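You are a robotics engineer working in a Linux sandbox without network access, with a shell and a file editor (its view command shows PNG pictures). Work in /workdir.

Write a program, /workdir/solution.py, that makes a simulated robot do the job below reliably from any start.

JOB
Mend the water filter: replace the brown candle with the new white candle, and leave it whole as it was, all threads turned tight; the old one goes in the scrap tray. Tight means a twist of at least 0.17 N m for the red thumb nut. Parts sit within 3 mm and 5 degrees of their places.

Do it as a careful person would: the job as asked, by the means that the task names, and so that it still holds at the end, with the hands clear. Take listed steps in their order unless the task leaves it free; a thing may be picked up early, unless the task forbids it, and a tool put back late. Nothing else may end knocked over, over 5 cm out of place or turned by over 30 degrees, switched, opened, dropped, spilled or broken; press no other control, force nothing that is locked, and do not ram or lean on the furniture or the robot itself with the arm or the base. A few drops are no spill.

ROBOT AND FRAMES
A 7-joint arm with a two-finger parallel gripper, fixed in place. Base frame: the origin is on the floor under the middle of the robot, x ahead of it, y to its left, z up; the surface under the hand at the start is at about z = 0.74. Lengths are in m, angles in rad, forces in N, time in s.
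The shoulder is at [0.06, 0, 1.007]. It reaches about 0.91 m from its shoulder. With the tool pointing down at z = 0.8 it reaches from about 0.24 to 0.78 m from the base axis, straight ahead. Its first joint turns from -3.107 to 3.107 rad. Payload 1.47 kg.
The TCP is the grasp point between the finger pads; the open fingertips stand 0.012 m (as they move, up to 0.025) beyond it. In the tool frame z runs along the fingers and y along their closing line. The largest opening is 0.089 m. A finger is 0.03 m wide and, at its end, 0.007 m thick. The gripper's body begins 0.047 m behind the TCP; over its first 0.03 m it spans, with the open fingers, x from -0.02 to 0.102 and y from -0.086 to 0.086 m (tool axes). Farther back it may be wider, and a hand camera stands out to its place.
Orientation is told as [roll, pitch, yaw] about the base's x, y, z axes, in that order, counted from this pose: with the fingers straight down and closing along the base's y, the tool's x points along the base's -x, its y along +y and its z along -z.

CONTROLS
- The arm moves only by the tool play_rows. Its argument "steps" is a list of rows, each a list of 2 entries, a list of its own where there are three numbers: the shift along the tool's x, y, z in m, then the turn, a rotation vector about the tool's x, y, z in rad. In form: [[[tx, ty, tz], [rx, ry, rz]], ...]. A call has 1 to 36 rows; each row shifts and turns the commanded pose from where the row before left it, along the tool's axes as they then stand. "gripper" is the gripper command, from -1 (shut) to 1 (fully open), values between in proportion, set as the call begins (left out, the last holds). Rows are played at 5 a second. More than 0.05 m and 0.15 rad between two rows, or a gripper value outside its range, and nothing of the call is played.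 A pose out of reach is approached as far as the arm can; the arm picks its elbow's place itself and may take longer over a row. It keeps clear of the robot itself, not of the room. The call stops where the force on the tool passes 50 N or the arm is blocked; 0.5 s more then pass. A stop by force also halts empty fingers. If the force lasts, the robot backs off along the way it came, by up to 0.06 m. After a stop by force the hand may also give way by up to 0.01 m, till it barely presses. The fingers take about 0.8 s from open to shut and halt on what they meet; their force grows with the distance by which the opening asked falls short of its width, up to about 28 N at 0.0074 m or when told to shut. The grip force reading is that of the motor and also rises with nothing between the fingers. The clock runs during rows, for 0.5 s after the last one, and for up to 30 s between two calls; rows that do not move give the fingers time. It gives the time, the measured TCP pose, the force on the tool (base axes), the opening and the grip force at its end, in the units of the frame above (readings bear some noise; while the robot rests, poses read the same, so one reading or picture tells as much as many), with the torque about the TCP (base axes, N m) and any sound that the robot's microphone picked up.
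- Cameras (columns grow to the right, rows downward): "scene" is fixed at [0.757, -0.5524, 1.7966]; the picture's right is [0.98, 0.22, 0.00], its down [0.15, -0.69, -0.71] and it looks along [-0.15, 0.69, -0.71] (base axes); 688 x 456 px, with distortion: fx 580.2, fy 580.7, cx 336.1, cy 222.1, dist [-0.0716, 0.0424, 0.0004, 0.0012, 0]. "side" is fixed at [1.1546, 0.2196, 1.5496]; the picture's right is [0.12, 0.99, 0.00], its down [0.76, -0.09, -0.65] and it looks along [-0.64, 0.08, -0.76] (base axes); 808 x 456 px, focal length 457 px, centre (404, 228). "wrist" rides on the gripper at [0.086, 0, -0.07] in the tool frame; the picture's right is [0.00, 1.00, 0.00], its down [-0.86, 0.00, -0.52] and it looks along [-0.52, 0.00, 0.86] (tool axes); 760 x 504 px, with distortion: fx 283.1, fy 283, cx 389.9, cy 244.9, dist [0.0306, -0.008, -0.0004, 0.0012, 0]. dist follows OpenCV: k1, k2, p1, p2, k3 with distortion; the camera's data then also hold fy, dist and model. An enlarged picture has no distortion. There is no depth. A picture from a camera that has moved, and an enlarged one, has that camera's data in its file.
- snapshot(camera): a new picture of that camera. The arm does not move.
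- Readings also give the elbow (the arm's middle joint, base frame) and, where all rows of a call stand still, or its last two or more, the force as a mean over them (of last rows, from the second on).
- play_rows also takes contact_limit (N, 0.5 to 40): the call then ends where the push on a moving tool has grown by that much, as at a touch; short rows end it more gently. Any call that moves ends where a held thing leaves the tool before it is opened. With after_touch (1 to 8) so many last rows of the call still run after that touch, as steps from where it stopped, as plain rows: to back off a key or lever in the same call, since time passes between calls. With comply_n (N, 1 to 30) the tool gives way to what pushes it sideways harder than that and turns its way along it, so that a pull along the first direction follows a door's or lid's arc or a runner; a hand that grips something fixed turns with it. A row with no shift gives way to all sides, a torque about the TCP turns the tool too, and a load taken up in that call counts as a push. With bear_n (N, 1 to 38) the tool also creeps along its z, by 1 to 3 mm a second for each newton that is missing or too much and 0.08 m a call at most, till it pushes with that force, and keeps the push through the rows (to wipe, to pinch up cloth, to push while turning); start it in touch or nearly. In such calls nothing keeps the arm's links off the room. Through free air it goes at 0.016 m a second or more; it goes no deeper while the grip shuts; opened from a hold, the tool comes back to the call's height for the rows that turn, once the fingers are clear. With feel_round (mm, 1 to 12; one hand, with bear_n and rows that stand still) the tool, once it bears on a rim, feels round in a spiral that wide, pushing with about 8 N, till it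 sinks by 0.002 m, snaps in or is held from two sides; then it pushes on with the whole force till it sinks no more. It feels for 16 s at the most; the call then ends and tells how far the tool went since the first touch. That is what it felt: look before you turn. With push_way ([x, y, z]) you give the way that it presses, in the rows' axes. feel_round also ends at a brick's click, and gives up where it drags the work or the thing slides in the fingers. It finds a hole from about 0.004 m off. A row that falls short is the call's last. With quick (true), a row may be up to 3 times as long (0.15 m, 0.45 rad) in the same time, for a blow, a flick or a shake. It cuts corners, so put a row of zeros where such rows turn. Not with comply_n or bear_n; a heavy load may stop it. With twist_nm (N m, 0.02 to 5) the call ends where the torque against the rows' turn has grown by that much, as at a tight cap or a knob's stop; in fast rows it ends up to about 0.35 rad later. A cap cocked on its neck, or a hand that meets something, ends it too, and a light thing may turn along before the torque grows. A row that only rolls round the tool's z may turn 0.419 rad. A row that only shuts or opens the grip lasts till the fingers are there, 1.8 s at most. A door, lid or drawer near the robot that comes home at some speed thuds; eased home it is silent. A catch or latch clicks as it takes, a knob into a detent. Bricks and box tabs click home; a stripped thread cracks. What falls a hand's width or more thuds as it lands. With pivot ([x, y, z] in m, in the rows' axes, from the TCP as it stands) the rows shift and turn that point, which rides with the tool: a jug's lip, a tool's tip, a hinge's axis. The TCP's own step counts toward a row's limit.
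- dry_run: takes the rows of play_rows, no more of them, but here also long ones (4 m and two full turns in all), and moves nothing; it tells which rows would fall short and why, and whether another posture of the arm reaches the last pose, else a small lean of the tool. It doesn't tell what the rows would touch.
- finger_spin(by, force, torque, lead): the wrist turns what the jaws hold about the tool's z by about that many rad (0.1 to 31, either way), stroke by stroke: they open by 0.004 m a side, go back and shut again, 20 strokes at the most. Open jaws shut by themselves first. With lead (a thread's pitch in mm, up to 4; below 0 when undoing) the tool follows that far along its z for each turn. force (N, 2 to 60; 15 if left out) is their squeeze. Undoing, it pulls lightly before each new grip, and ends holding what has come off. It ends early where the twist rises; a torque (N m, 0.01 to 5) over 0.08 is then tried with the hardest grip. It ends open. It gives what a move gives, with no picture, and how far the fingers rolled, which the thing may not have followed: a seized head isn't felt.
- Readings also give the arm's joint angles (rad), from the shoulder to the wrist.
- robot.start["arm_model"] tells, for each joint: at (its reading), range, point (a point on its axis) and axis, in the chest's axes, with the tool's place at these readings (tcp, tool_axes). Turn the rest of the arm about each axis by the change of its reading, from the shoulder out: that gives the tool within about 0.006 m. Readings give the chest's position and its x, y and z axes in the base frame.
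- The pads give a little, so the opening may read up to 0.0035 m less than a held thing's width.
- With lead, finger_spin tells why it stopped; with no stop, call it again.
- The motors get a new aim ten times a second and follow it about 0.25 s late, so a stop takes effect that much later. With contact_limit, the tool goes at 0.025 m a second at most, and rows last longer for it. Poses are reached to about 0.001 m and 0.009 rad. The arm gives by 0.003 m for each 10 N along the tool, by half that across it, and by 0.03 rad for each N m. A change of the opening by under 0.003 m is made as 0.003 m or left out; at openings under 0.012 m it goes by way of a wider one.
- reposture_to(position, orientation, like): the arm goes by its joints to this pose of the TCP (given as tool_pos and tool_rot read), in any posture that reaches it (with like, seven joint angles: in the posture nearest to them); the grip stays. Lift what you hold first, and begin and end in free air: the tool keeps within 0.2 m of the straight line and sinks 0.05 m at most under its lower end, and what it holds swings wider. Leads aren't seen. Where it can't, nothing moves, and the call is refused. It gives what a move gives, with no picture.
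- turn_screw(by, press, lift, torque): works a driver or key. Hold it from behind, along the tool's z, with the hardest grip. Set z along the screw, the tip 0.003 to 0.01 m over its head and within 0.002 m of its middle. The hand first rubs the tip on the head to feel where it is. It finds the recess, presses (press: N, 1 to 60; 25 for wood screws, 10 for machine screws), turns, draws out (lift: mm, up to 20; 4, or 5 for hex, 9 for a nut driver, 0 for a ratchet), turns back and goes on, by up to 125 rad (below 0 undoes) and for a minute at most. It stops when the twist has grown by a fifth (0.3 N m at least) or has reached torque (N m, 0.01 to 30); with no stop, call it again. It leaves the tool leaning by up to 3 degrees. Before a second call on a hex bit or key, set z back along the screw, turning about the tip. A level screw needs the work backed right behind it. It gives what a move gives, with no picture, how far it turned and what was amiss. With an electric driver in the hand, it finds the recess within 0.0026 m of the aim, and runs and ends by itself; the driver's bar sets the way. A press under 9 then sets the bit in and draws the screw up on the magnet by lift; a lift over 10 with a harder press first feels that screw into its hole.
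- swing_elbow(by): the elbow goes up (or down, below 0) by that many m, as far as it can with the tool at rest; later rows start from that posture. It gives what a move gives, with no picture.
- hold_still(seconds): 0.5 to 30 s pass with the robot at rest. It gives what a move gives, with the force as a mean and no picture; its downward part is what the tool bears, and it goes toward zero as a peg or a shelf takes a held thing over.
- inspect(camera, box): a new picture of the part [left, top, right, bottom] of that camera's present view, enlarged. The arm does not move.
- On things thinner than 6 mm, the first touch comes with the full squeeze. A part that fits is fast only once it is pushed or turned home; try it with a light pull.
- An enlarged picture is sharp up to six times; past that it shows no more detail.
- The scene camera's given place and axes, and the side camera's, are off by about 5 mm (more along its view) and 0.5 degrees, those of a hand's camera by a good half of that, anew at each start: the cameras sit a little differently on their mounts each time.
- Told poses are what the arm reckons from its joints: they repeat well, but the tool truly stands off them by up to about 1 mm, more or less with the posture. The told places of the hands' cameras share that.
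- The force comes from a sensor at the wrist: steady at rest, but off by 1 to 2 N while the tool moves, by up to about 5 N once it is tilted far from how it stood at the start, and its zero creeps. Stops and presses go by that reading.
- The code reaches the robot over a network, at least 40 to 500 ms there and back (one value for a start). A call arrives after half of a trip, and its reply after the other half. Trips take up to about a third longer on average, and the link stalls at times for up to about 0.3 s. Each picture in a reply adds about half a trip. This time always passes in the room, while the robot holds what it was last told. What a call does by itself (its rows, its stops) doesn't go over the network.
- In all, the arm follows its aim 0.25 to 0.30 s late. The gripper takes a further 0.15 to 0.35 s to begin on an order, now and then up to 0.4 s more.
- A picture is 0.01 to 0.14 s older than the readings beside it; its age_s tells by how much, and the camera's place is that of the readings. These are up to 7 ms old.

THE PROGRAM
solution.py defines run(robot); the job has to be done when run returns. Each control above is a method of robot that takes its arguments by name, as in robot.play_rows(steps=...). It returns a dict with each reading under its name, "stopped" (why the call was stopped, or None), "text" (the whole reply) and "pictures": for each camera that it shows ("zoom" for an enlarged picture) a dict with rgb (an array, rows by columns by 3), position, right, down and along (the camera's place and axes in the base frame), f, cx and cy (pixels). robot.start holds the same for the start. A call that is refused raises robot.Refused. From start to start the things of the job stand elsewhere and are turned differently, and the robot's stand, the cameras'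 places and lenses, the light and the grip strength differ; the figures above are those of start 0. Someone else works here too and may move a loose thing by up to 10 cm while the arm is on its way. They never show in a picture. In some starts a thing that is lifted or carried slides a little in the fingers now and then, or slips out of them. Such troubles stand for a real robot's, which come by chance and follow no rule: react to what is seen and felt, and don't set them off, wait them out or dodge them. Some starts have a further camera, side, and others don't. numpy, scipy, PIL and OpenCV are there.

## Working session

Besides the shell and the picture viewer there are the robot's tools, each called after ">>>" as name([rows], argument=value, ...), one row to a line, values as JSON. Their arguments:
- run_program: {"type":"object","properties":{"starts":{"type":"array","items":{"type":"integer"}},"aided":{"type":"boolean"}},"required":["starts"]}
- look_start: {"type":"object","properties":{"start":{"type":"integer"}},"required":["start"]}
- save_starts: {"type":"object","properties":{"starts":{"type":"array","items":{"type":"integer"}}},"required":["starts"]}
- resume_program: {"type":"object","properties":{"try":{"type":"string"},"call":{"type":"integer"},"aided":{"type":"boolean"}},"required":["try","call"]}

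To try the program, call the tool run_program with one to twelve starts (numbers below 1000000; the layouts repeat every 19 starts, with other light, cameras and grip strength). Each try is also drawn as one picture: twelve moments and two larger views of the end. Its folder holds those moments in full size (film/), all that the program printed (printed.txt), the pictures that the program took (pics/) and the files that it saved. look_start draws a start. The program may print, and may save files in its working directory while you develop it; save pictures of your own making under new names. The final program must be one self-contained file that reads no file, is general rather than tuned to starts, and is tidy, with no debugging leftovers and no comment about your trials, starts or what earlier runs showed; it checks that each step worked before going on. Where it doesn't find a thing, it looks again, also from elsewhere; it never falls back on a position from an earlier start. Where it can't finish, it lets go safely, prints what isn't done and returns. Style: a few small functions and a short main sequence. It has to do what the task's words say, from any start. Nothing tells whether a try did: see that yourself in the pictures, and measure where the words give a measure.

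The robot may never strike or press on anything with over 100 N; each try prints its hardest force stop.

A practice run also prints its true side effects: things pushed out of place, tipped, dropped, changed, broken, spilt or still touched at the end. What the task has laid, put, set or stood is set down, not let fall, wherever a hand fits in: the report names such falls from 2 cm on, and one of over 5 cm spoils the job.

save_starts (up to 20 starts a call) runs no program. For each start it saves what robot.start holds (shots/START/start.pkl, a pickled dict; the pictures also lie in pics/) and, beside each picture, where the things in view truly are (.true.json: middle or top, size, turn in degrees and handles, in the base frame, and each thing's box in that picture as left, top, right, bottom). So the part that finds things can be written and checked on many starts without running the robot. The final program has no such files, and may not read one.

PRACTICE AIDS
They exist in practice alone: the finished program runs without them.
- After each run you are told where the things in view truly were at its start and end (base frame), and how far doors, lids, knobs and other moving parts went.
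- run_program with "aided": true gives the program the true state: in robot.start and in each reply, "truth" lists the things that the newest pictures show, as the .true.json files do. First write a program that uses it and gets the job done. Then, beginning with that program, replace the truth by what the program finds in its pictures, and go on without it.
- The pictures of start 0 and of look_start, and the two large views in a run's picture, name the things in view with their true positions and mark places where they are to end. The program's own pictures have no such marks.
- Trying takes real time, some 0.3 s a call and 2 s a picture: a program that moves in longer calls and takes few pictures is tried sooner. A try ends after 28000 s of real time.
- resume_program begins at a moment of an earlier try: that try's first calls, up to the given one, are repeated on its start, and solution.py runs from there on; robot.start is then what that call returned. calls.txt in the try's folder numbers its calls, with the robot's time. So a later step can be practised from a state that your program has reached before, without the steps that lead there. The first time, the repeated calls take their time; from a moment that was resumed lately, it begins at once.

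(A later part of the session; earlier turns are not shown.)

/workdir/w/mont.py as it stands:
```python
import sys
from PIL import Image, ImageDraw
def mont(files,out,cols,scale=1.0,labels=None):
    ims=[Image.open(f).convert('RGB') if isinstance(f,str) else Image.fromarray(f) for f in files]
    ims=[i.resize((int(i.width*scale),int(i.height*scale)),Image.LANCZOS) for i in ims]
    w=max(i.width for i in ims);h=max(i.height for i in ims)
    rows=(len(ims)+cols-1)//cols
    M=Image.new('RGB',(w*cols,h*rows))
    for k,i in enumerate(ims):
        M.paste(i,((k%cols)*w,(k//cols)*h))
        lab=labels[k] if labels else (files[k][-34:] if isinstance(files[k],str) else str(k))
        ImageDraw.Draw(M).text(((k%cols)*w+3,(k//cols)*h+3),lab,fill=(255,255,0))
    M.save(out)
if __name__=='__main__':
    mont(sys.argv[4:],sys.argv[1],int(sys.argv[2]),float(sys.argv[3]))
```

View /workdir/w/m1.png

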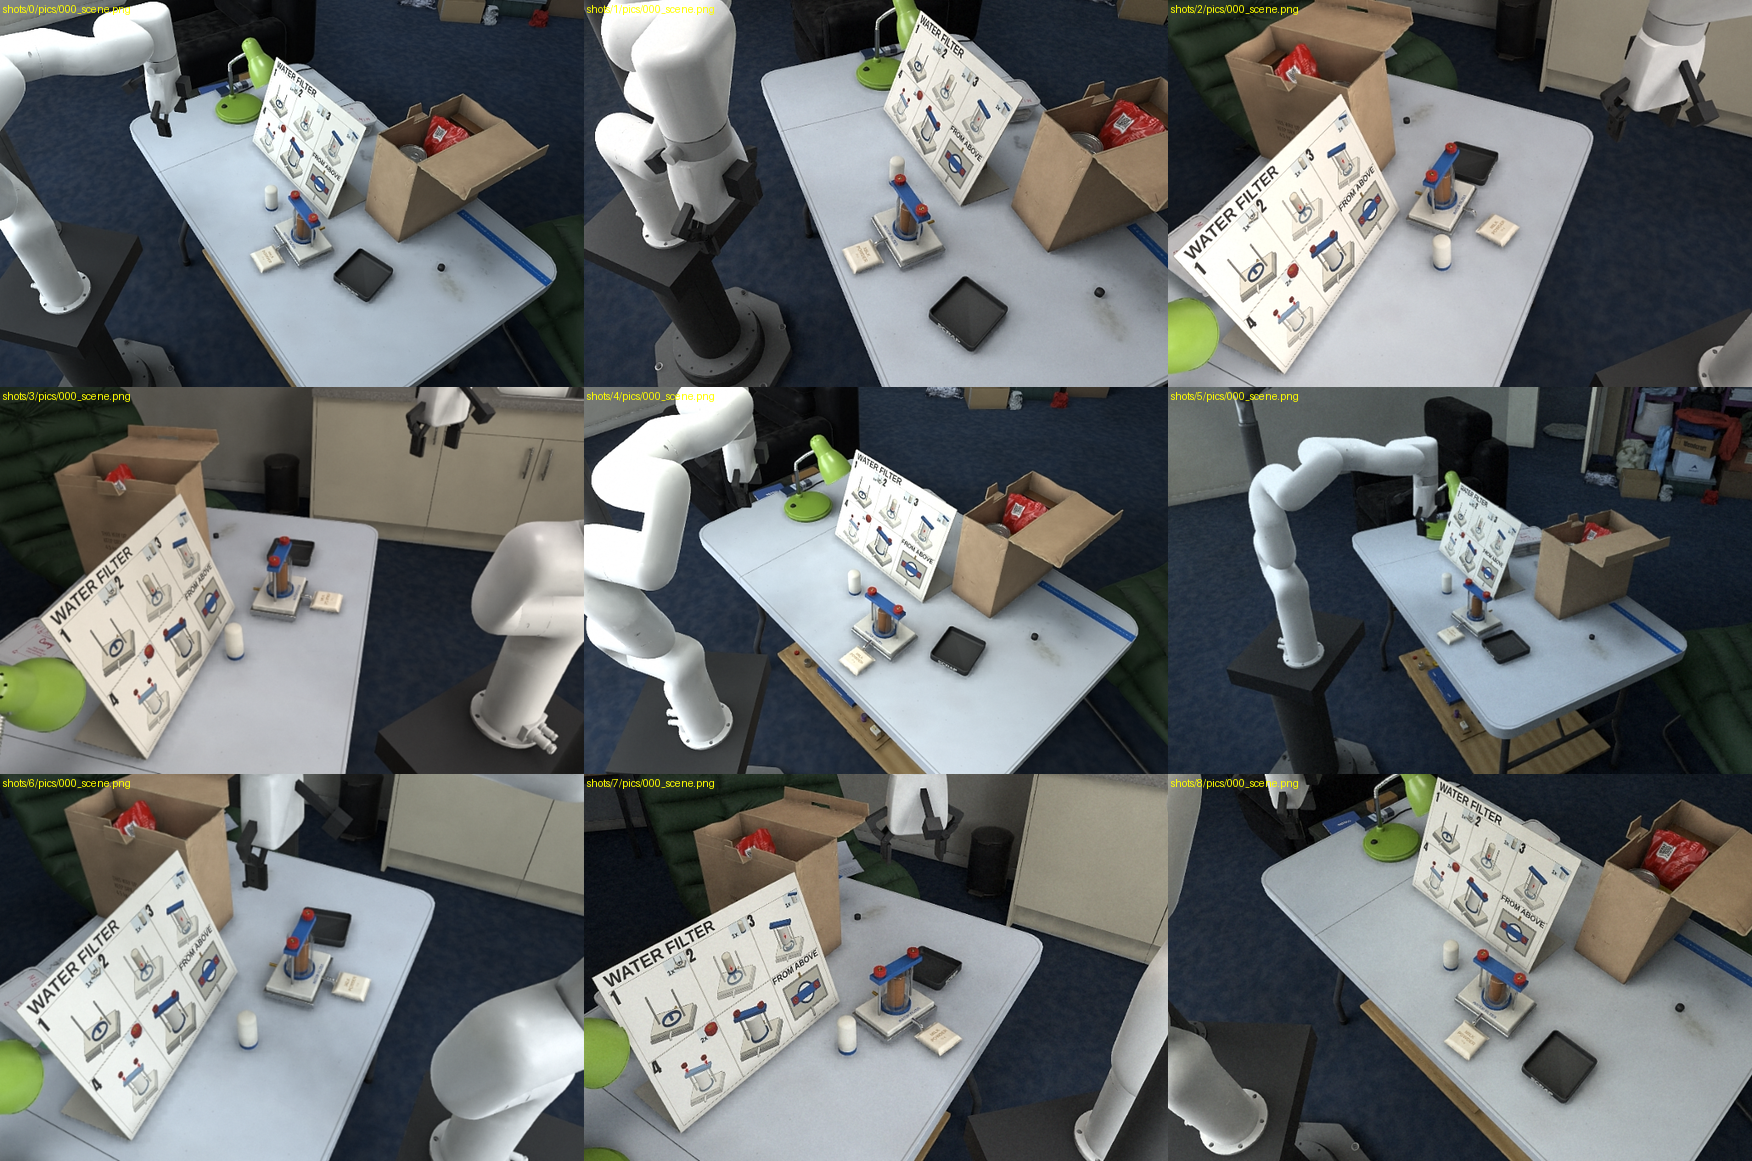

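View /workdir/w/m2.png

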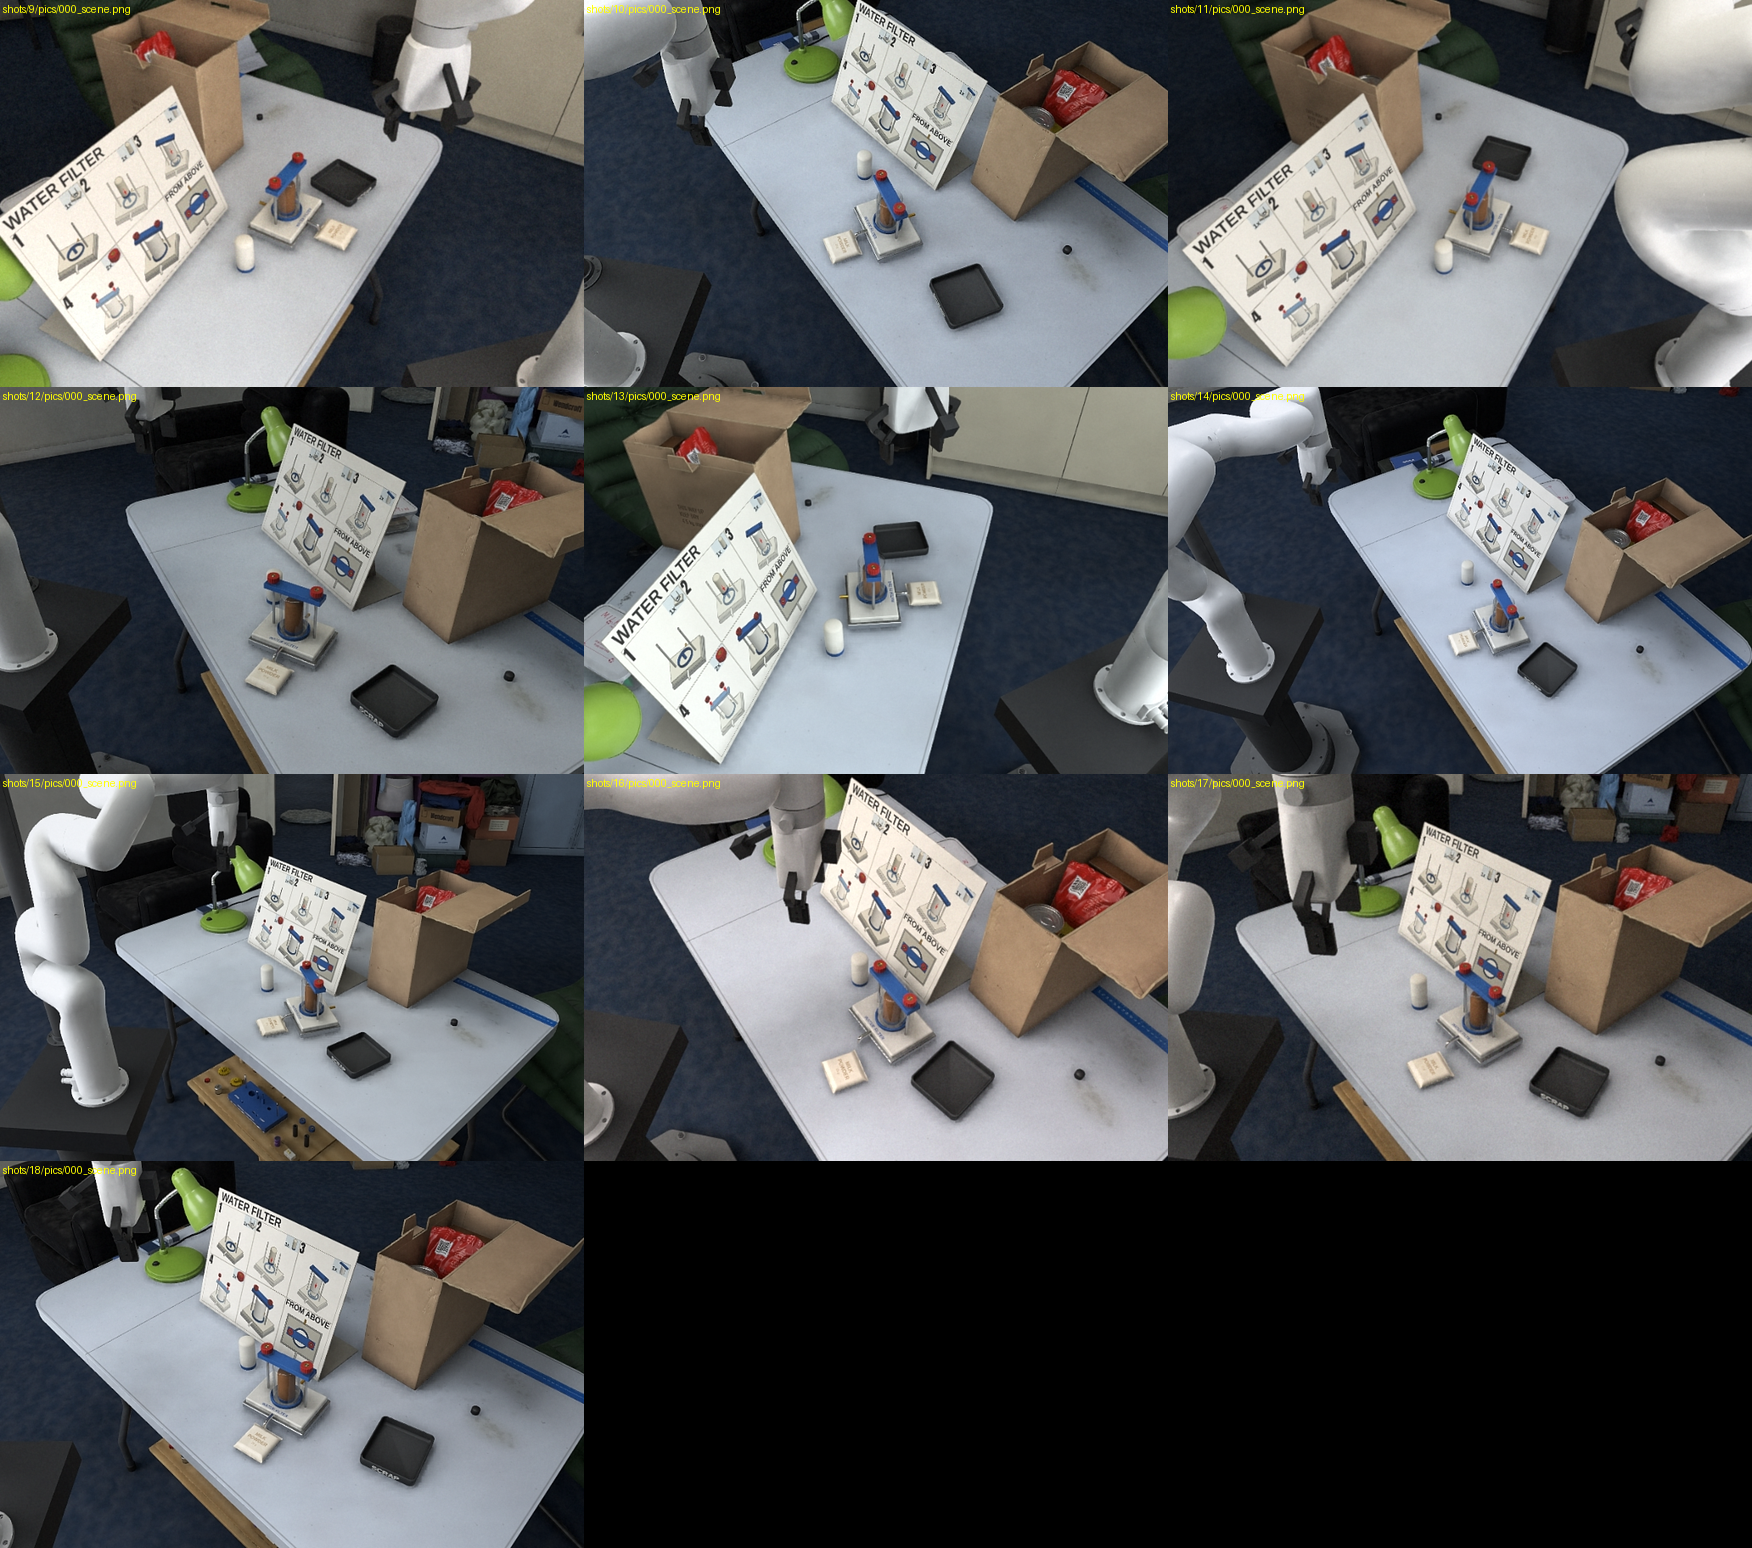

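```bash
cd /workdir; cat > w/lib0.py <<'E'
import numpy as np, cv2
from scipy.spatial.transform import Rotation as Rot
R0=np.diag([-1.,1,-1])
def rot_of(rpy): return Rot.from_euler('xyz',rpy).as_matrix()@R0
class Arm:
    def __init__(s,robot):
        s.r=robot; s.last=robot.start; s.truth=robot.start.get('truth')
        s.sync()
    def sync(s):
        s.p=np.array(s.last['tool_pos']); s.R=rot_of(s.last['tool_rot'])
    def note(s,r,tag=''):
        s.last=r
        if r.get('truth'): s.truth=r['truth']
        print(tag,'t',r['clock'],'p',r['tool_pos'],'r',r['tool_rot'],'F',r['contact_force'],'T',r['wrist_torque'],'o',r['opening'],'g',r['gripper_force'],'j7',r['joint angles'][-1],'STOP' if r['stopped'] else '',r['stopped'] or '')
        return r
    def rows(s,p,R,step=0.04,ang=0.14):
        d=p-s.p; rv=Rot.from_matrix(s.R.T@R).as_rotvec()
        n=int(max(1,np.ceil(np.linalg.norm(d)/step),np.ceil(np.linalg.norm(rv)/ang)))
        out=[];Rc=s.R
        for i in range(n):
            out.append([(Rc.T@d/n).tolist(),(rv/n).tolist()]); Rc=Rc@Rot.from_rotvec(rv/n).as_matrix()
        return out
    def go(s,p,yaw=None,R=None,step=0.04,pitch=0,**kw):
        p=np.array(p,float)
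        if R is None: R=s.R if yaw is None else rot_of([0,pitch,yaw])
        rows=s.rows(p,R,step)
        for i in range(0,len(rows),36):
            r=s.note(s.r.play_rows(steps=rows[i:i+36],**kw),'go')
            if r['stopped']: s.sync(); return r
        s.p,s.R=p,R
        return r
    def grip(s,w,n=5):
        return s.note(s.r.play_rows(steps=[[[0,0,0],[0,0,0]]]*n,gripper=float(np.clip(w/0.089*2-1,-1,1))),'grip')
    def thing(s,name):
        return [t for t in s.truth if t['name']==name]
def project(pic,P):
    P=np.atleast_2d(P)-pic['position']
    c=np.stack([P@pic['right'],P@pic['down'],P@pic['along']],1)
    K=np.array([[pic['f'],0,pic['cx']],[0,pic.get('fy',pic['f']),pic['cy']],[0,0,1]])
    return cv2.projectPoints(c,np.zeros(3),np.zeros(3),K,np.array(pic.get('dist',np.zeros(5)),float))[0].reshape(-1,2)
def zoom(a,P,half,cam='wrist'):
    pic=a.r.snapshot(camera=cam)['pictures'][cam]
    u,v=project(pic,P)[0]
    return a.r.inspect(camera=cam,box=[int(u-half*1.5),int(v-half),int(u+half*1.5),int(v+half)])
E
cat w/lib0.py > solution.py; cat >> solution.py <<'E'
def run(robot):
    a=Arm(robot)
    h=a.thing('filter housing')[0]; c=np.array(h['centre']); yaw=np.radians(h['yaw']+90)
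    w=np.array(a.thing('white candle')[0]['centre'])
    f=np.array([np.cos(yaw),np.sin(yaw),0])
    r=robot.inspect(camera='scene',box=[0,100,330,440]); print(r['text']); print(r.keys()); print({k:v for k,v in r['pictures']['zoom'].items() if k!='rgb'})
    r=a.go([c[0],c[1],1.05]-f*0.1,yaw); print(r['text'], r['pictures'].keys())
    r=a.go([c[0],c[1],0.93]-f*0.06,yaw)
    zoom(a,c,90)
    zoom(a,c+[0,0,0.06],60)
    zoom(a,w,60)
    r=a.go([c[0],c[1],0.93],yaw)
    zoom(a,c+[0,0,0.06],90)
    r=a.go([c[0],c[1],0.95]-f*0.1,yaw)
    r=a.go([c[0],c[1],0.84]-f*0.1,yaw,pitch=-0.5)
    zoom(a,c,120)
    r=a.go([c[0],c[1],0.95]-f*0.1,yaw)
    r=a.go([c[0],c[1],1.05]-f*0.1,np.radians(45),pitch=-0.5)
    robot.snapshot(camera='wrist')
E
```

```text
(no output)
```

>>> run_program(starts=[7], aided=true)

```text
start 7: the program ran to its end; ended at 11 s after 19 calls; force stops 0; side effects: none; picture: runs/002_start7/film.png
truly, at the start (base frame, m): filter base middle [0.434, 0.272, 0.814], turned -59.0 degrees; white candle middle [0.365, 0.391, 0.78], turned -44.0 degrees; filter housing middle [0.44, 0.276, 0.821], turned -59.0 degrees; red thumb nut middle [0.417, 0.315, 0.88], turned -59.0 degrees; red thumb nut middle [0.464, 0.236, 0.88], turned -59.0 degrees; brown candle middle [0.44, 0.276, 0.81], turned -59.0 degrees; scrap tray top [0.573, 0.157, 0.744], turned -50.0 degrees; milk powder sachet middle [0.348, 0.209, 0.748], turned -59.0 degrees; scrap tray middle [0.573, 0.157, 0.751], turned -50.0 degrees; locking tongue middle [0.72, 0.575, 1.017], turned to -6.0 degrees (shut 0.0, open 60.0); locking tab middle [0.728, 0.567, 1.001], turned to -0.0 degrees (shut 0.0, open 90.0); water filter leaflet middle [0.42, 0.59, 0.883],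 turned -49.0 degrees; cardboard box lid middle [0.884, 0.4, 1.029], turned to 179.5 degrees (shut 0.0, open 180.0)
truly, at the end (base frame, m): filter base middle [0.434, 0.272, 0.814], turned -59.0 degrees; white candle middle [0.365, 0.391, 0.78], turned -44.0 degrees; filter housing middle [0.44, 0.276, 0.821], turned -59.0 degrees; red thumb nut middle [0.417, 0.315, 0.88], turned -59.0 degrees; red thumb nut middle [0.464, 0.236, 0.88], turned -59.0 degrees; brown candle middle [0.44, 0.276, 0.81], turned -59.0 degrees; scrap tray top [0.573, 0.157, 0.744], turned -50.0 degrees; milk powder sachet middle [0.348, 0.209, 0.748], turned -59.0 degrees; scrap tray middle [0.573, 0.157, 0.751], turned -50.0 degrees; water filter leaflet middle [0.42, 0.59, 0.883], turned -49.0 degrees
truly, parts that move: locking tongue turns from 0 (shut) to 60 (open) degrees: -6 at the start, -6 to -6 on the way, -6 at the end; locking tab turns from 0 (shut) to 90 (open) degrees: -0 at the start, -0 to -0 on the way, -0 at the end; cardboard box lid turns from 0 (shut) to 180 (open) degrees: 179.5 at the start, 179.5 to 179.5 on the way, 179.5 at the end
1.30 times; it has an f, cx and cy of its own
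dict_keys(['stopped', 'text', '1.30 times; it has an f, cx and cy of its own', 'truth', 'pictures'])
{'position': array([-0.3109,  0.493 ,  1.454 ]), 'right': array([-0.2061, -0.9785,  0.    ]), 'down': array([-0.5819,  0.1225, -0.804 ]), 'along': array([ 0.7867, -0.1657, -0.5946]), 'f': 752.9, 'cx': 479.3, 'cy': 162.1, 'age_s': 0.101}
go t 1.6 p [0.3538, 0.224, 1.0499] r [-0.002, -0.003, 0.541] F [0.3, 0.1, 0.2] T [-0.02, 0.04, 0.01] o 0.0888 g 0.1 j7 -3.007  
clock: 1.6
tool_pos: [0.3538, 0.224, 1.0499]
tool_rot: [-0.002, -0.003, 0.541]
contact_force: [0.3, 0.1, 0.2]
wrist_torque: [-0.02, 0.04, 0.01]
opening: 0.0888
gripper_force: 0.1
joint angles: [0.73, -0.375, -0.065, 2.175, -0.026, 1.339, -3.007]
elbow: [0.0179, -0.0421, 1.2991]
joints allow a turn about the tool's z of: [6.283, -0.175]
chest position: [0.0001, 0.0, 1.0069]
chest axes: [[1.0, 0.0, 0.0], [0.0, 1.0, 0.0], [0.0, 0.0, 1.0]] dict_keys([])
go t 3.0 p [0.3892, 0.2449, 0.9302] r [-0.002, 0.0, 0.539] F [0.1, 0.1, -0.1] T [-0.01, -0.01, 0.01] o 0.0888 g 0.0 j7 -3.028  
go t 4.7 p [0.4407, 0.2755, 0.9297] r [-0.002, -0.002, 0.541] F [0.5, 0.2, 0.0] T [-0.01, 0.05, 0.01] o 0.0888 g 0.0 j7 -3.056  
go t 6.2 p [0.3543, 0.2244, 0.9498] r [-0.002, -0.004, 0.541] F [0.1, 0.2, -0.3] T [-0.03, 0.01, 0.01] o 0.0888 g 0.1 j7 -3.009  
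go t 7.7 p [0.3537, 0.2241, 0.8399] r [-0.004, -0.503, 0.541] F [-0.1, 0.0, -0.3] T [0.01, -0.03, 0.01] o 0.0888 g 0.0 j7 -2.606  
go t 9.3 p [0.3537, 0.2243, 0.9498] r [0.0, -0.004, 0.546] F [-0.2, -0.1, -0.2] T [0.01, -0.03, 0.01] o 0.0888 g 0.1 j7 -2.951  
go t 10.7 p [0.3539, 0.2247, 1.0505] r [-0.004, -0.497, 0.789] F [0.1, -0.1, 0.2] T [0.02, 0.02, 0.04] o 0.0888 g 0.0 j7 -2.991
```

```bash
cd /workdir; ls runs/002_start7 runs/002_start7/pics; cat runs/002_start7/calls.txt | cut -c1-200; python3 w/mont.py w/m1.png 2 1 runs/002_start7/pics/*zoom.png
```

```text
runs/002_start7:
calls.txt
film
film.png
pics
printed.txt
solution.py

runs/002_start7/pics:
000_scene.json
000_scene.png
000_side.json
000_side.png
000_wrist.json
000_wrist.png
001_zoom.json
001_zoom.png
004_wrist.json
004_wrist.png
005_zoom.json
005_zoom.png
006_wrist.json
006_wrist.png
007_zoom.json
007_zoom.png
008_wrist.json
008_wrist.png
009_zoom.json
009_zoom.png
011_wrist.json
011_wrist.png
012_zoom.json
012_zoom.png
016_wrist.json
016_wrist.png
017_zoom.json
017_zoom.png
020_wrist.json
020_wrist.png
1 0.1 s inspect
2 1.6 s play_rows
3 3.0 s play_rows
4 3.1 s snapshot
5 3.2 s inspect
6 3.3 s snapshot
7 3.4 s inspect
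8 3.5 s snapshot
9 3.6 s inspect
10 4.7 s play_rows
11 4.7 s snapshot
12 4.8 s inspect
13 6.2 s play_rows
14 7.7 s play_rows
15 7.7 s snapshot
16 7.8 s inspect
17 9.3 s play_rows
18 10.7 s play_rows
19 10.8 s snapshot
```

View /workdir/w/m1.png

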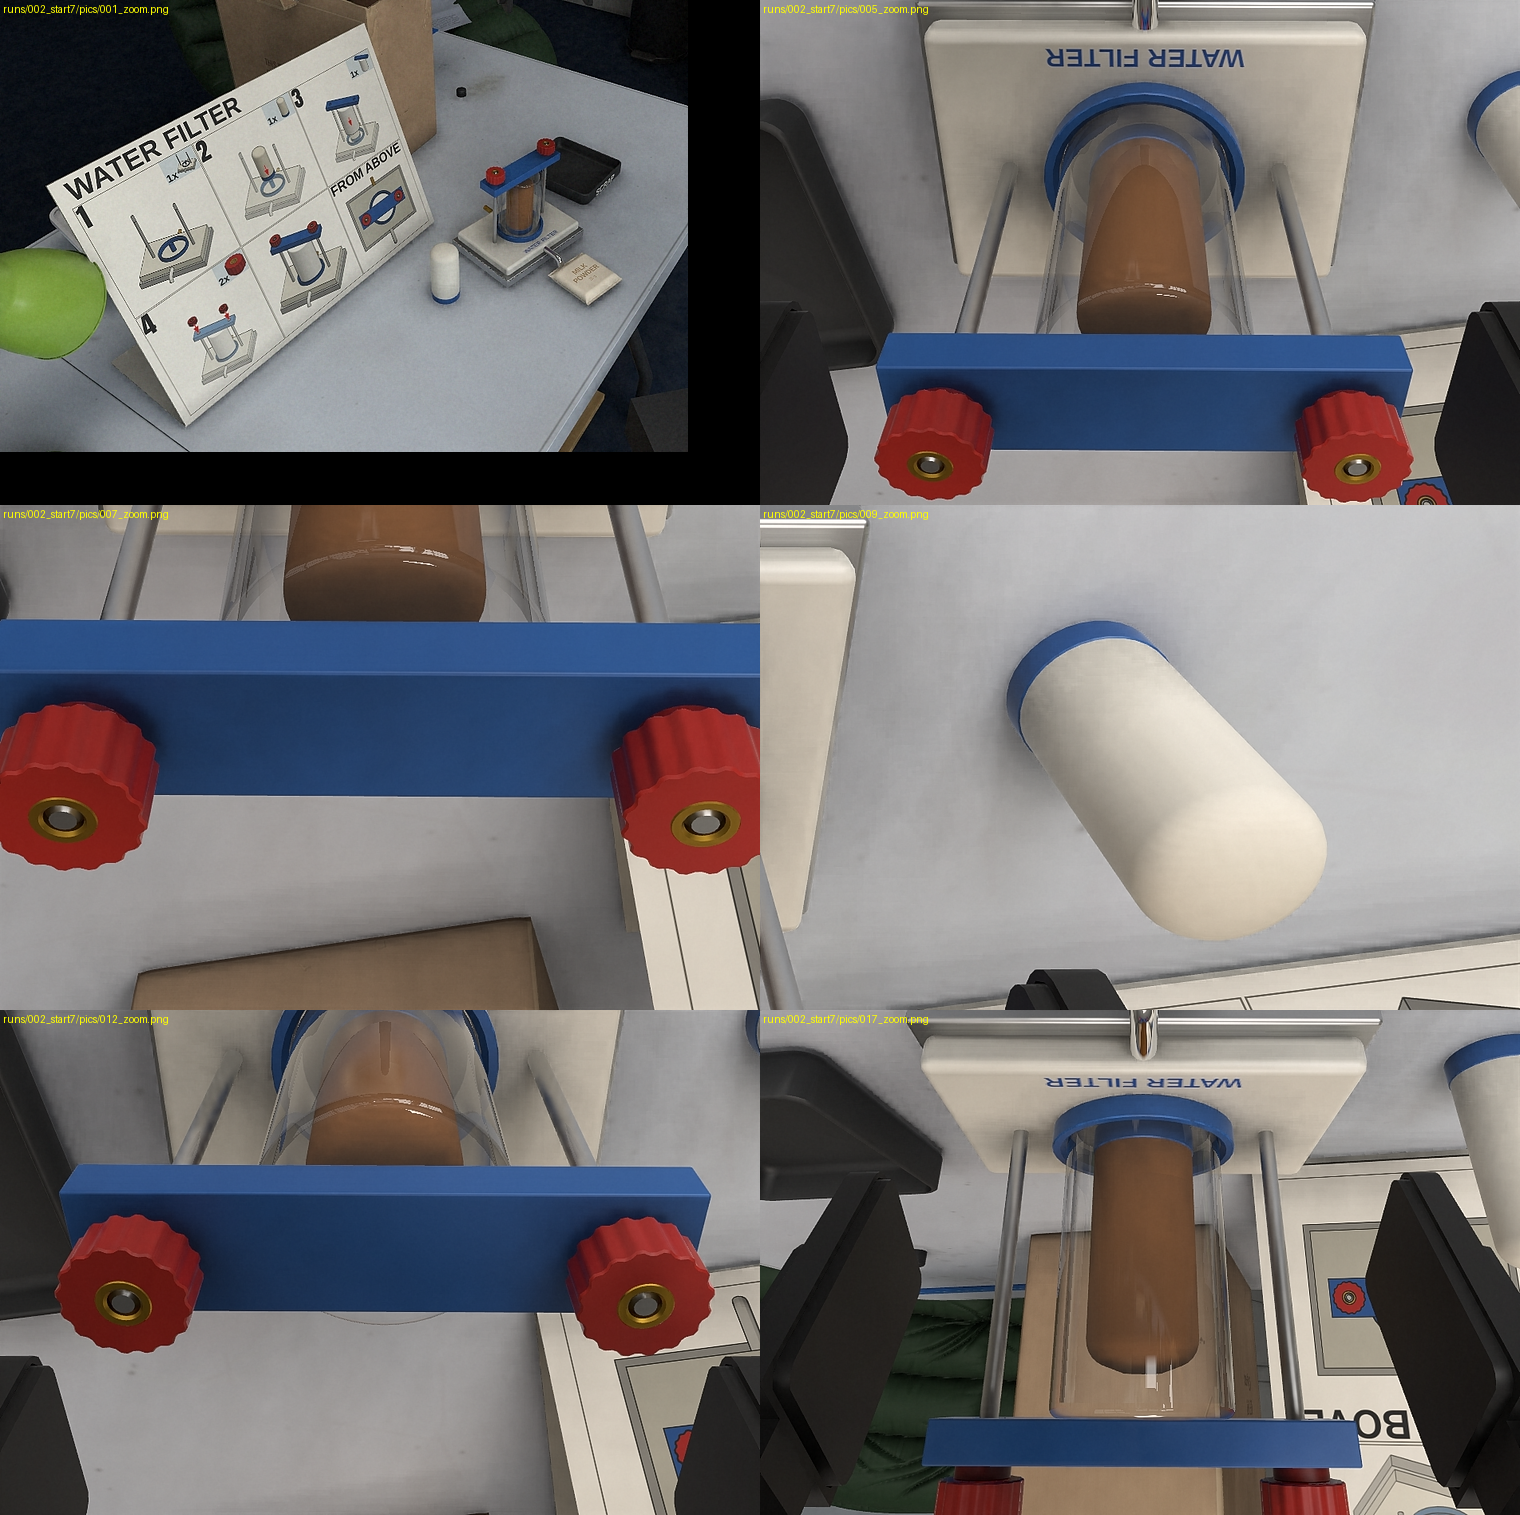

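```bash
cd /workdir; cat w/lib0.py > solution.py; cat >> solution.py <<'E'
def run(robot):
    a=Arm(robot)
    l=a.thing('water filter leaflet')[0]; c=np.array(l['centre']); yaw=np.radians(l['yaw']+90)
    f=np.array([np.cos(yaw),np.sin(yaw),0]); s=np.array([-f[1],f[0],0])
    r=a.go([c[0],c[1],1.08]-f*0.2,yaw,pitch=-0.5)
    robot.snapshot(camera='wrist')
    for dz,df in((0.05,0.02),(-0.08,-0.045)):
        for ds in (0.135,0,-0.135):
            zoom(a,c+s*ds+f*df+[0,0,dz],62)
E
```

```text
(no output)
```

>>> run_program(starts=[7], aided=true)

```text
start 7: the program ran to its end; ended at 4 s after 14 calls; force stops 0; side effects: none; picture: runs/003_start7/film.png
truly, at the start (base frame, m): filter base middle [0.434, 0.272, 0.814], turned -59.0 degrees; white candle middle [0.365, 0.391, 0.78], turned -44.0 degrees; filter housing middle [0.44, 0.276, 0.821], turned -59.0 degrees; red thumb nut middle [0.417, 0.315, 0.88], turned -59.0 degrees; red thumb nut middle [0.464, 0.236, 0.88], turned -59.0 degrees; brown candle middle [0.44, 0.276, 0.81], turned -59.0 degrees; scrap tray top [0.573, 0.157, 0.744], turned -50.0 degrees; milk powder sachet middle [0.348, 0.209, 0.748], turned -59.0 degrees; scrap tray middle [0.573, 0.157, 0.751], turned -50.0 degrees; locking tongue middle [0.72, 0.575, 1.017], turned to -6.0 degrees (shut 0.0, open 60.0); locking tab middle [0.728, 0.567, 1.001], turned to -0.0 degrees (shut 0.0, open 90.0); water filter leaflet middle [0.42, 0.59, 0.883], turned -49.0 degrees; cardboard box lid middle [0.884, 0.4, 1.029], turned to 179.5 degrees (shut 0.0, open 180.0)
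truly, at the end (base frame, m): filter base middle [0.434, 0.272, 0.814], turned -59.0 degrees; white candle middle [0.365, 0.391, 0.78], turned -44.0 degrees; filter housing middle [0.44, 0.276, 0.821], turned -59.0 degrees; red thumb nut middle [0.417, 0.315, 0.88], turned -59.0 degrees; red thumb nut middle [0.464, 0.236, 0.88], turned -59.0 degrees; brown candle middle [0.44, 0.276, 0.81], turned -59.0 degrees; scrap tray top [0.573, 0.157, 0.744], turned -50.0 degrees; water filter leaflet middle [0.42, 0.59, 0.883], turned -49.0 degrees; lamp shade middle [0.221, 0.807, 0.979], turned to 0.0 degrees (shut -50.0, open 40.0); lamp gooseneck middle [0.159, 0.841, 0.967], turned to 0.0 degrees (shut -70.0, open 70.0); milk powder sachet middle [0.348, 0.209, 0.748], turned -59.0 degrees
truly, parts that move: locking tongue turns from 0 (shut) to 60 (open) degrees: -6 at the start, -6 to -6 on the way, -6 at the end; locking tab turns from 0 (shut) to 90 (open) degrees: -0 at the start, -0 to -0 on the way, -0 at the end; cardboard box lid turns from 0 (shut) to 180 (open) degrees: 179.5 at the start, 179.5 to 179.5 on the way, 179.5 at the end; lamp shade turns from -50 (shut) to 40 (open) degrees: 0 at the start, 0 to 0 on the way, 0 at the end; lamp gooseneck turns from -70 (shut) to 70 (open) degrees: 0 at the start, 0 to 0 on the way, 0 at the end
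go t 3.0 p [0.2699, 0.4586, 1.0799] r [0.0, -0.501, 0.712] F [0.2, -0.3, -0.2] T [0.05, 0.03, 0.05] o 0.0888 g 0.1 j7 -2.531
```

```bash
cd /workdir; d=$(ls -d runs/* | tail -1); python3 -c "
import sys,glob;sys.path.insert(0,'w')
from mont import mont
import numpy as np
from PIL import Image
fs=sorted(glob.glob('$d/pics/*zoom.png'))
mont([np.array(Image.open(f))[::-1,::-1].copy() for f in fs],'w/m1.png',3,0.85)"
```

```text
(no output)
```

View /workdir/w/m1.png

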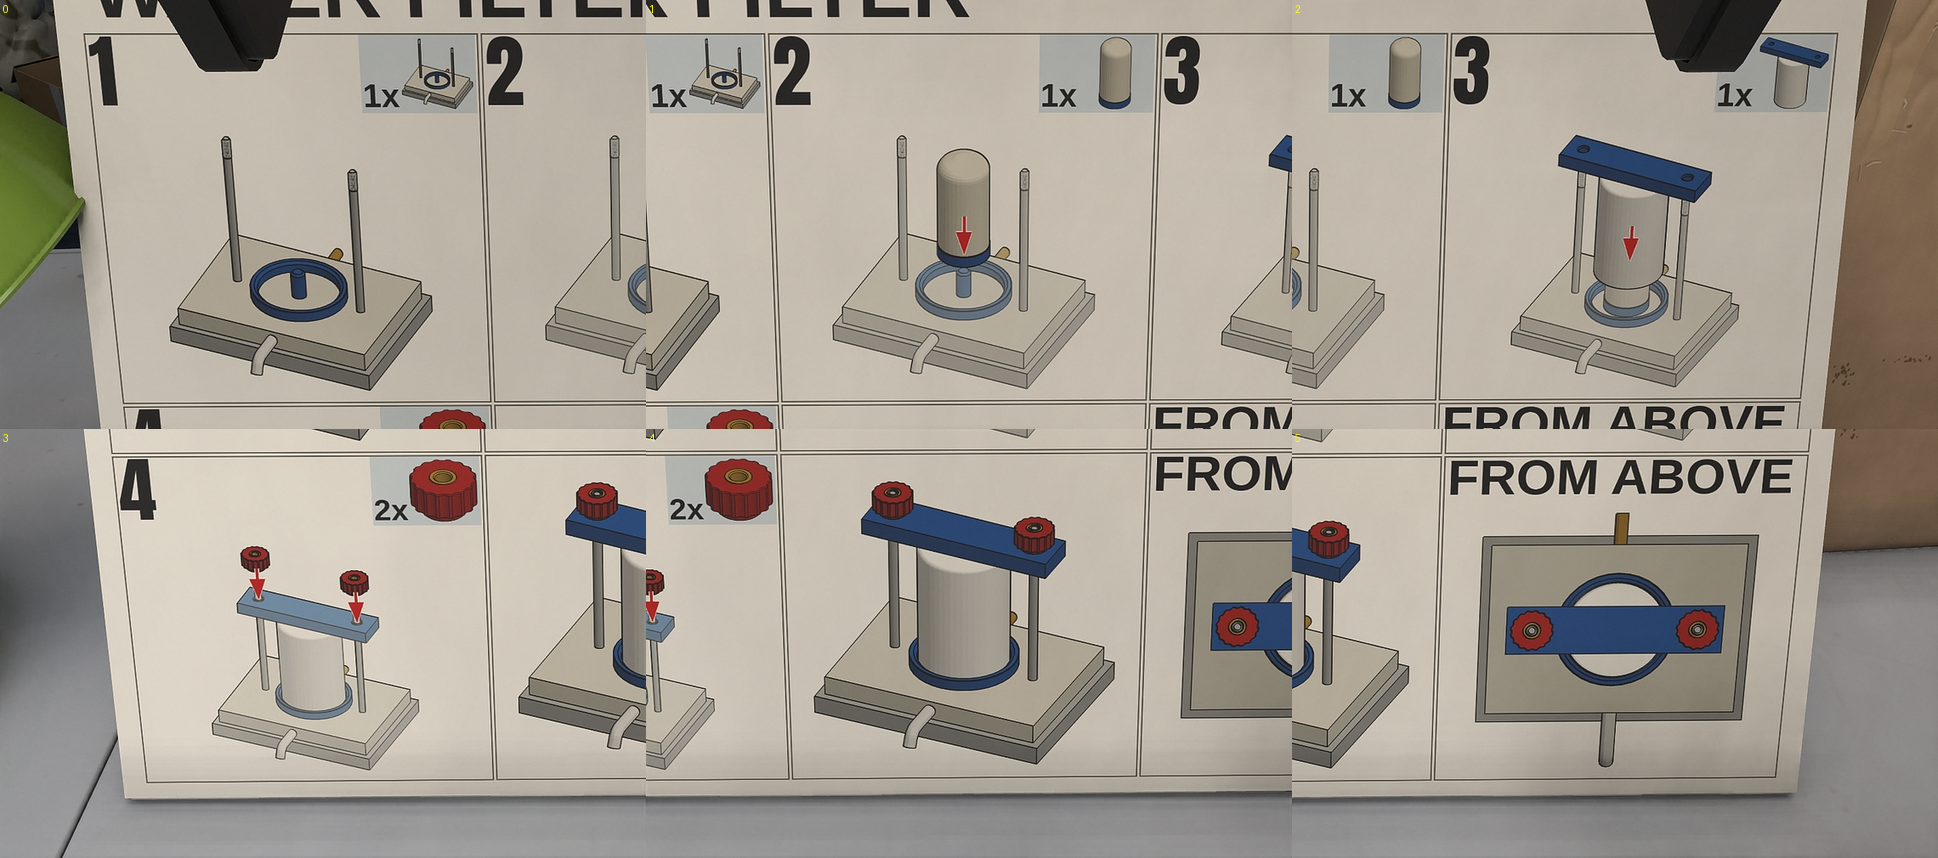

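```bash
cd /workdir; cat w/lib0.py > solution.py; cat >> solution.py <<'E'
def run(robot):
    a=Arm(robot)
    h=a.thing('filter housing')[0]; c=np.array(h['centre']); yaw=np.radians(h['yaw'])
    nuts=[np.array(t['centre']) for t in a.thing('red thumb nut')]
    n=nuts[0]
    a.go([n[0],n[1],1.0],yaw,gripper=0.0)
    a.go([n[0],n[1],0.93],yaw)
    robot.snapshot(camera='wrist')
    a.go([n[0],n[1],0.900],yaw,contact_limit=4)
    zoom(a,n,70)
    a.grip(0.0,8)
    zoom(a,n,70)
    for i in range(5):
        r=robot.finger_spin(by=-12,force=20,lead=-1.0,torque=0.5)
        a.note(r,'spin'); print(r['text'])
        zoom(a,n,70)
        if r['opening']<0.026: break
E
```

```text
(no output)
```

>>> run_program(starts=[7], aided=true)

```text
start 7: the program ran to its end; ended at 207 s after 21 calls; force stops 0; side effects: wf nut0 is still touched; picture: runs/004_start7/film.png
truly, at the start (base frame, m): filter base middle [0.434, 0.272, 0.814], turned -59.0 degrees; white candle middle [0.365, 0.391, 0.78], turned -44.0 degrees; filter housing middle [0.44, 0.276, 0.821], turned -59.0 degrees; red thumb nut middle [0.417, 0.315, 0.88], turned -59.0 degrees; red thumb nut middle [0.464, 0.236, 0.88], turned -59.0 degrees; brown candle middle [0.44, 0.276, 0.81], turned -59.0 degrees; scrap tray top [0.573, 0.157, 0.744], turned -50.0 degrees; milk powder sachet middle [0.348, 0.209, 0.748], turned -59.0 degrees; scrap tray middle [0.573, 0.157, 0.751], turned -50.0 degrees; locking tongue middle [0.72, 0.575, 1.017], turned to -6.0 degrees (shut 0.0, open 60.0); locking tab middle [0.728, 0.567, 1.001], turned to -0.0 degrees (shut 0.0, open 90.0); water filter leaflet middle [0.42, 0.59, 0.883], turned -49.0 degrees; cardboard box lid middle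 [0.884, 0.4, 1.029], turned to 179.5 degrees (shut 0.0, open 180.0)
truly, at the end (base frame, m): filter base middle [0.433, 0.272, 0.814], turned -59.0 degrees; white candle middle [0.365, 0.391, 0.78], turned -44.0 degrees; filter housing middle [0.44, 0.276, 0.822], turned -59.0 degrees; red thumb nut middle [0.416, 0.315, 0.891], turned 13.0 degrees; red thumb nut middle [0.464, 0.236, 0.88], turned -59.0 degrees; brown candle middle [0.44, 0.276, 0.81], turned -59.0 degrees; scrap tray top [0.573, 0.157, 0.744], turned -50.0 degrees; milk powder sachet middle [0.348, 0.209, 0.748], turned -59.0 degrees; water filter leaflet middle [0.42, 0.59, 0.883], turned -49.0 degrees; scrap tray middle [0.573, 0.157, 0.751], turned -50.0 degrees; locking tab middle [0.728, 0.567, 1.001], turned to -0.0 degrees (shut 0.0, open 90.0); locking tongue middle [0.72, 0.575, 1.017], turned to -6.0 degrees (shut 0.0, open 60.0); tall cardboard box middle [0.788, 0.504, 0.885], turned -45.0 degrees; peanut bag middle [0.805, 0.523, 0.902], turned -45.0 degrees
truly, parts that move: locking tongue turns from 0 (shut) to 60 (open) degrees: -6 at the start, -6 to -6 on the way, -6 at the end; locking tab turns from 0 (shut) to 90 (open) degrees: -0 at the start, -0 to -0 on the way, -0 at the end; cardboard box lid turns from 0 (shut) to 180 (open) degrees: 179.5 at the start, 179.5 to 179.5 on the way, 179.5 at the end
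4174, 0.3144, 0.9004] r [0.0, 0.0, -1.028] F [0.5, 0.6, 0.0] T [0.0, 0.0, 0.01] o 0.024 g 28.1 j7 -1.393  
spin t 67.8 p [0.4165, 0.3154, 0.9021] r [0.011, -0.004, -1.592] F [0.1, -0.2, 0.1] T [0.03, 0.01, 0.01] o 0.0357 g 0.1 j7 -0.791  
clock: 67.8
tool_pos: [0.4165, 0.3154, 0.9021]
tool_rot: [0.011, -0.004, -1.592]
contact_force: [0.1, -0.2, 0.1]
mean force: [0.27, -0.22, -0.03]
wrist_torque: [0.03, 0.01, 0.01]
opening: 0.0357
gripper_force: 0.1
joint angles: [0.478, 0.094, 0.257, 2.128, -0.044, 0.916, -0.791]
elbow: [0.1229, 0.048, 1.294]
chest position: [0.0001, 0.0, 1.0069]
chest axes: [[1.0, 0.0, 0.0], [0.0, 1.0, 0.0], [0.0, 0.0, 1.0]]
fingers rolled: -12.008
strokes: 5
spin t 131.3 p [0.4166, 0.3156, 0.9055] r [0.018, 0.003, -2.154] F [-0.1, -0.1, 0.0] T [0.01, -0.02, 0.01] o 0.036 g 0.1 j7 -0.218  
clock: 131.3
tool_pos: [0.4166, 0.3156, 0.9055]
tool_rot: [0.018, 0.003, -2.154]
contact_force: [-0.1, -0.1, 0.0]
mean force: [0.01, -0.07, -0.02]
wrist_torque: [0.01, -0.02, 0.01]
opening: 0.036
gripper_force: 0.1
joint angles: [0.41, 0.091, 0.328, 2.124, -0.056, 0.925, -0.218]
elbow: [0.1231, 0.0461, 1.2939]
chest position: [0.0001, 0.0, 1.0069]
chest axes: [[1.0, 0.0, 0.0], [0.0, 1.0, 0.0], [0.0, 0.0, 1.0]]
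fingers rolled: -12.008
strokes: 6
spin t 197.6 p [0.4162, 0.3156, 0.9076] r [0.016, 0.009, -2.714] F [-0.3, 0.0, -0.2] T [0.01, -0.05, 0.01] o 0.036 g 0.1 j7 0.346  
clock: 197.6
tool_pos: [0.4162, 0.3156, 0.9076]
tool_rot: [0.016, 0.009, -2.714]
contact_force: [-0.3, 0.0, -0.2]
mean force: [-0.11, 0.09, -0.13]
wrist_torque: [0.01, -0.05, 0.01]
opening: 0.036
gripper_force: 0.1
joint angles: [0.401, 0.091, 0.337, 2.117, -0.059, 0.935, 0.346]
elbow: [0.1231, 0.0461, 1.2939]
chest position: [0.0001, 0.0, 1.0069]
chest axes: [[1.0, 0.0, 0.0], [0.0, 1.0, 0.0], [0.0, 0.0, 1.0]]
fingers rolled: -12.008
strokes: 6
spin t 206.8 p [0.4161, 0.316, 0.9127] r [-0.012, -0.014, 0.251] F [-0.1, 0.0, -0.3] T [0.01, -0.01, 0.01] o 0.024 g 27.7 j7 -2.611 STOP it has come off its thread and is still held
clock: 206.8
tool_pos: [0.4161, 0.316, 0.9127]
tool_rot: [-0.012, -0.014, 0.251]
contact_force: [-0.1, 0.0, -0.3]
wrist_torque: [0.01, -0.01, 0.01]
opening: 0.024
gripper_force: 27.7
joint angles: [0.262, 0.087, 0.48, 2.114, -0.072, 0.946, -2.611]
elbow: [0.123, 0.0419, 1.2948]
chest position: [0.0001, 0.0, 1.0069]
chest axes: [[1.0, 0.0, 0.0], [0.0, 1.0, 0.0], [0.0, 0.0, 1.0]]
fingers rolled: -2.967
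strokes: 2
stopped: it has come off its thread and is still held
```

```bash
cd /workdir; d=$(ls -d runs/* | tail -1); head -5 $d/printed.txt; python3 w/mont.py w/m1.png 3 0.8 $d/pics/*zoom.png $d/pics/003_wrist.png $d/pics/005_wrist.png $d/pics/008_wrist.png; ls $d/pics
```

```text
go t 2.2 p [0.4169, 0.3148, 0.9995] r [0.002, -0.007, -1.03] F [-0.1, 0.1, 0.1] T [-0.02, -0.01, 0.01] o 0.0441 g 0.1 j7 -1.382  
go t 3.2 p [0.4175, 0.3151, 0.9309] r [0.0, 0.0, -1.028] F [0.0, -0.1, 0.2] T [0.02, -0.01, 0.01] o 0.0444 g 0.0 j7 -1.391  
go t 5.1 p [0.4172, 0.3143, 0.9005] r [-0.002, 0.0, -1.028] F [-0.1, -0.1, 0.0] T [0.02, -0.02, 0.0] o 0.0441 g 0.1 j7 -1.393  
grip t 8.1 p [0.4174, 0.3144, 0.9004] r [0.0, 0.0, -1.028] F [0.5, 0.6, 0.0] T [0.0, 0.0, 0.01] o 0.024 g 28.1 j7 -1.393  
spin t 67.8 p [0.4165, 0.3154, 0.9021] r [0.011, -0.004, -1.592] F [0.1, -0.2, 0.1] T [0.03, 0.01, 0.01] o 0.0357 g 0.1 j7 -0.791  
000_scene.json
000_scene.png
000_side.json
000_side.png
000_wrist.json
000_wrist.png
003_wrist.json
003_wrist.png
006_wrist.json
006_wrist.png
007_zoom.json
007_zoom.png
009_wrist.json
009_wrist.png
010_zoom.json
010_zoom.png
013_wrist.json
013_wrist.png
014_zoom.json
014_zoom.png
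017_wrist.json
017_wrist.png
018_zoom.json
018_zoom.png
021_wrist.json
021_wrist.png
022_zoom.json
022_zoom.png
024_wrist.json
024_wrist.png
025_zoom.json
025_zoom.pngTraceback (most recent call last):
  File "/workdir/w/mont.py", line 15, in <module>
    mont(sys.argv[4:],sys.argv[1],int(sys.argv[2]),float(sys.argv[3]))
    ~~~~^^^^^^^^^^^^^^^^^^^^^^^^^^^^^^^^^^^^^^^^^^^^^^^^^^^^^^^^^^^^^^
  File "/workdir/w/mont.py", line 4, in mont
    ims=[Image.open(f).convert('RGB') if isinstance(f,str) else Image.fromarray(f) for f in files]
         ~~~~~~~~~~^^^
    fp = builtins.open(filename, "rb")
FileNotFoundError: [Errno 2] No such file or directory: 'runs/004_start7/pics/005_wrist.png'
```

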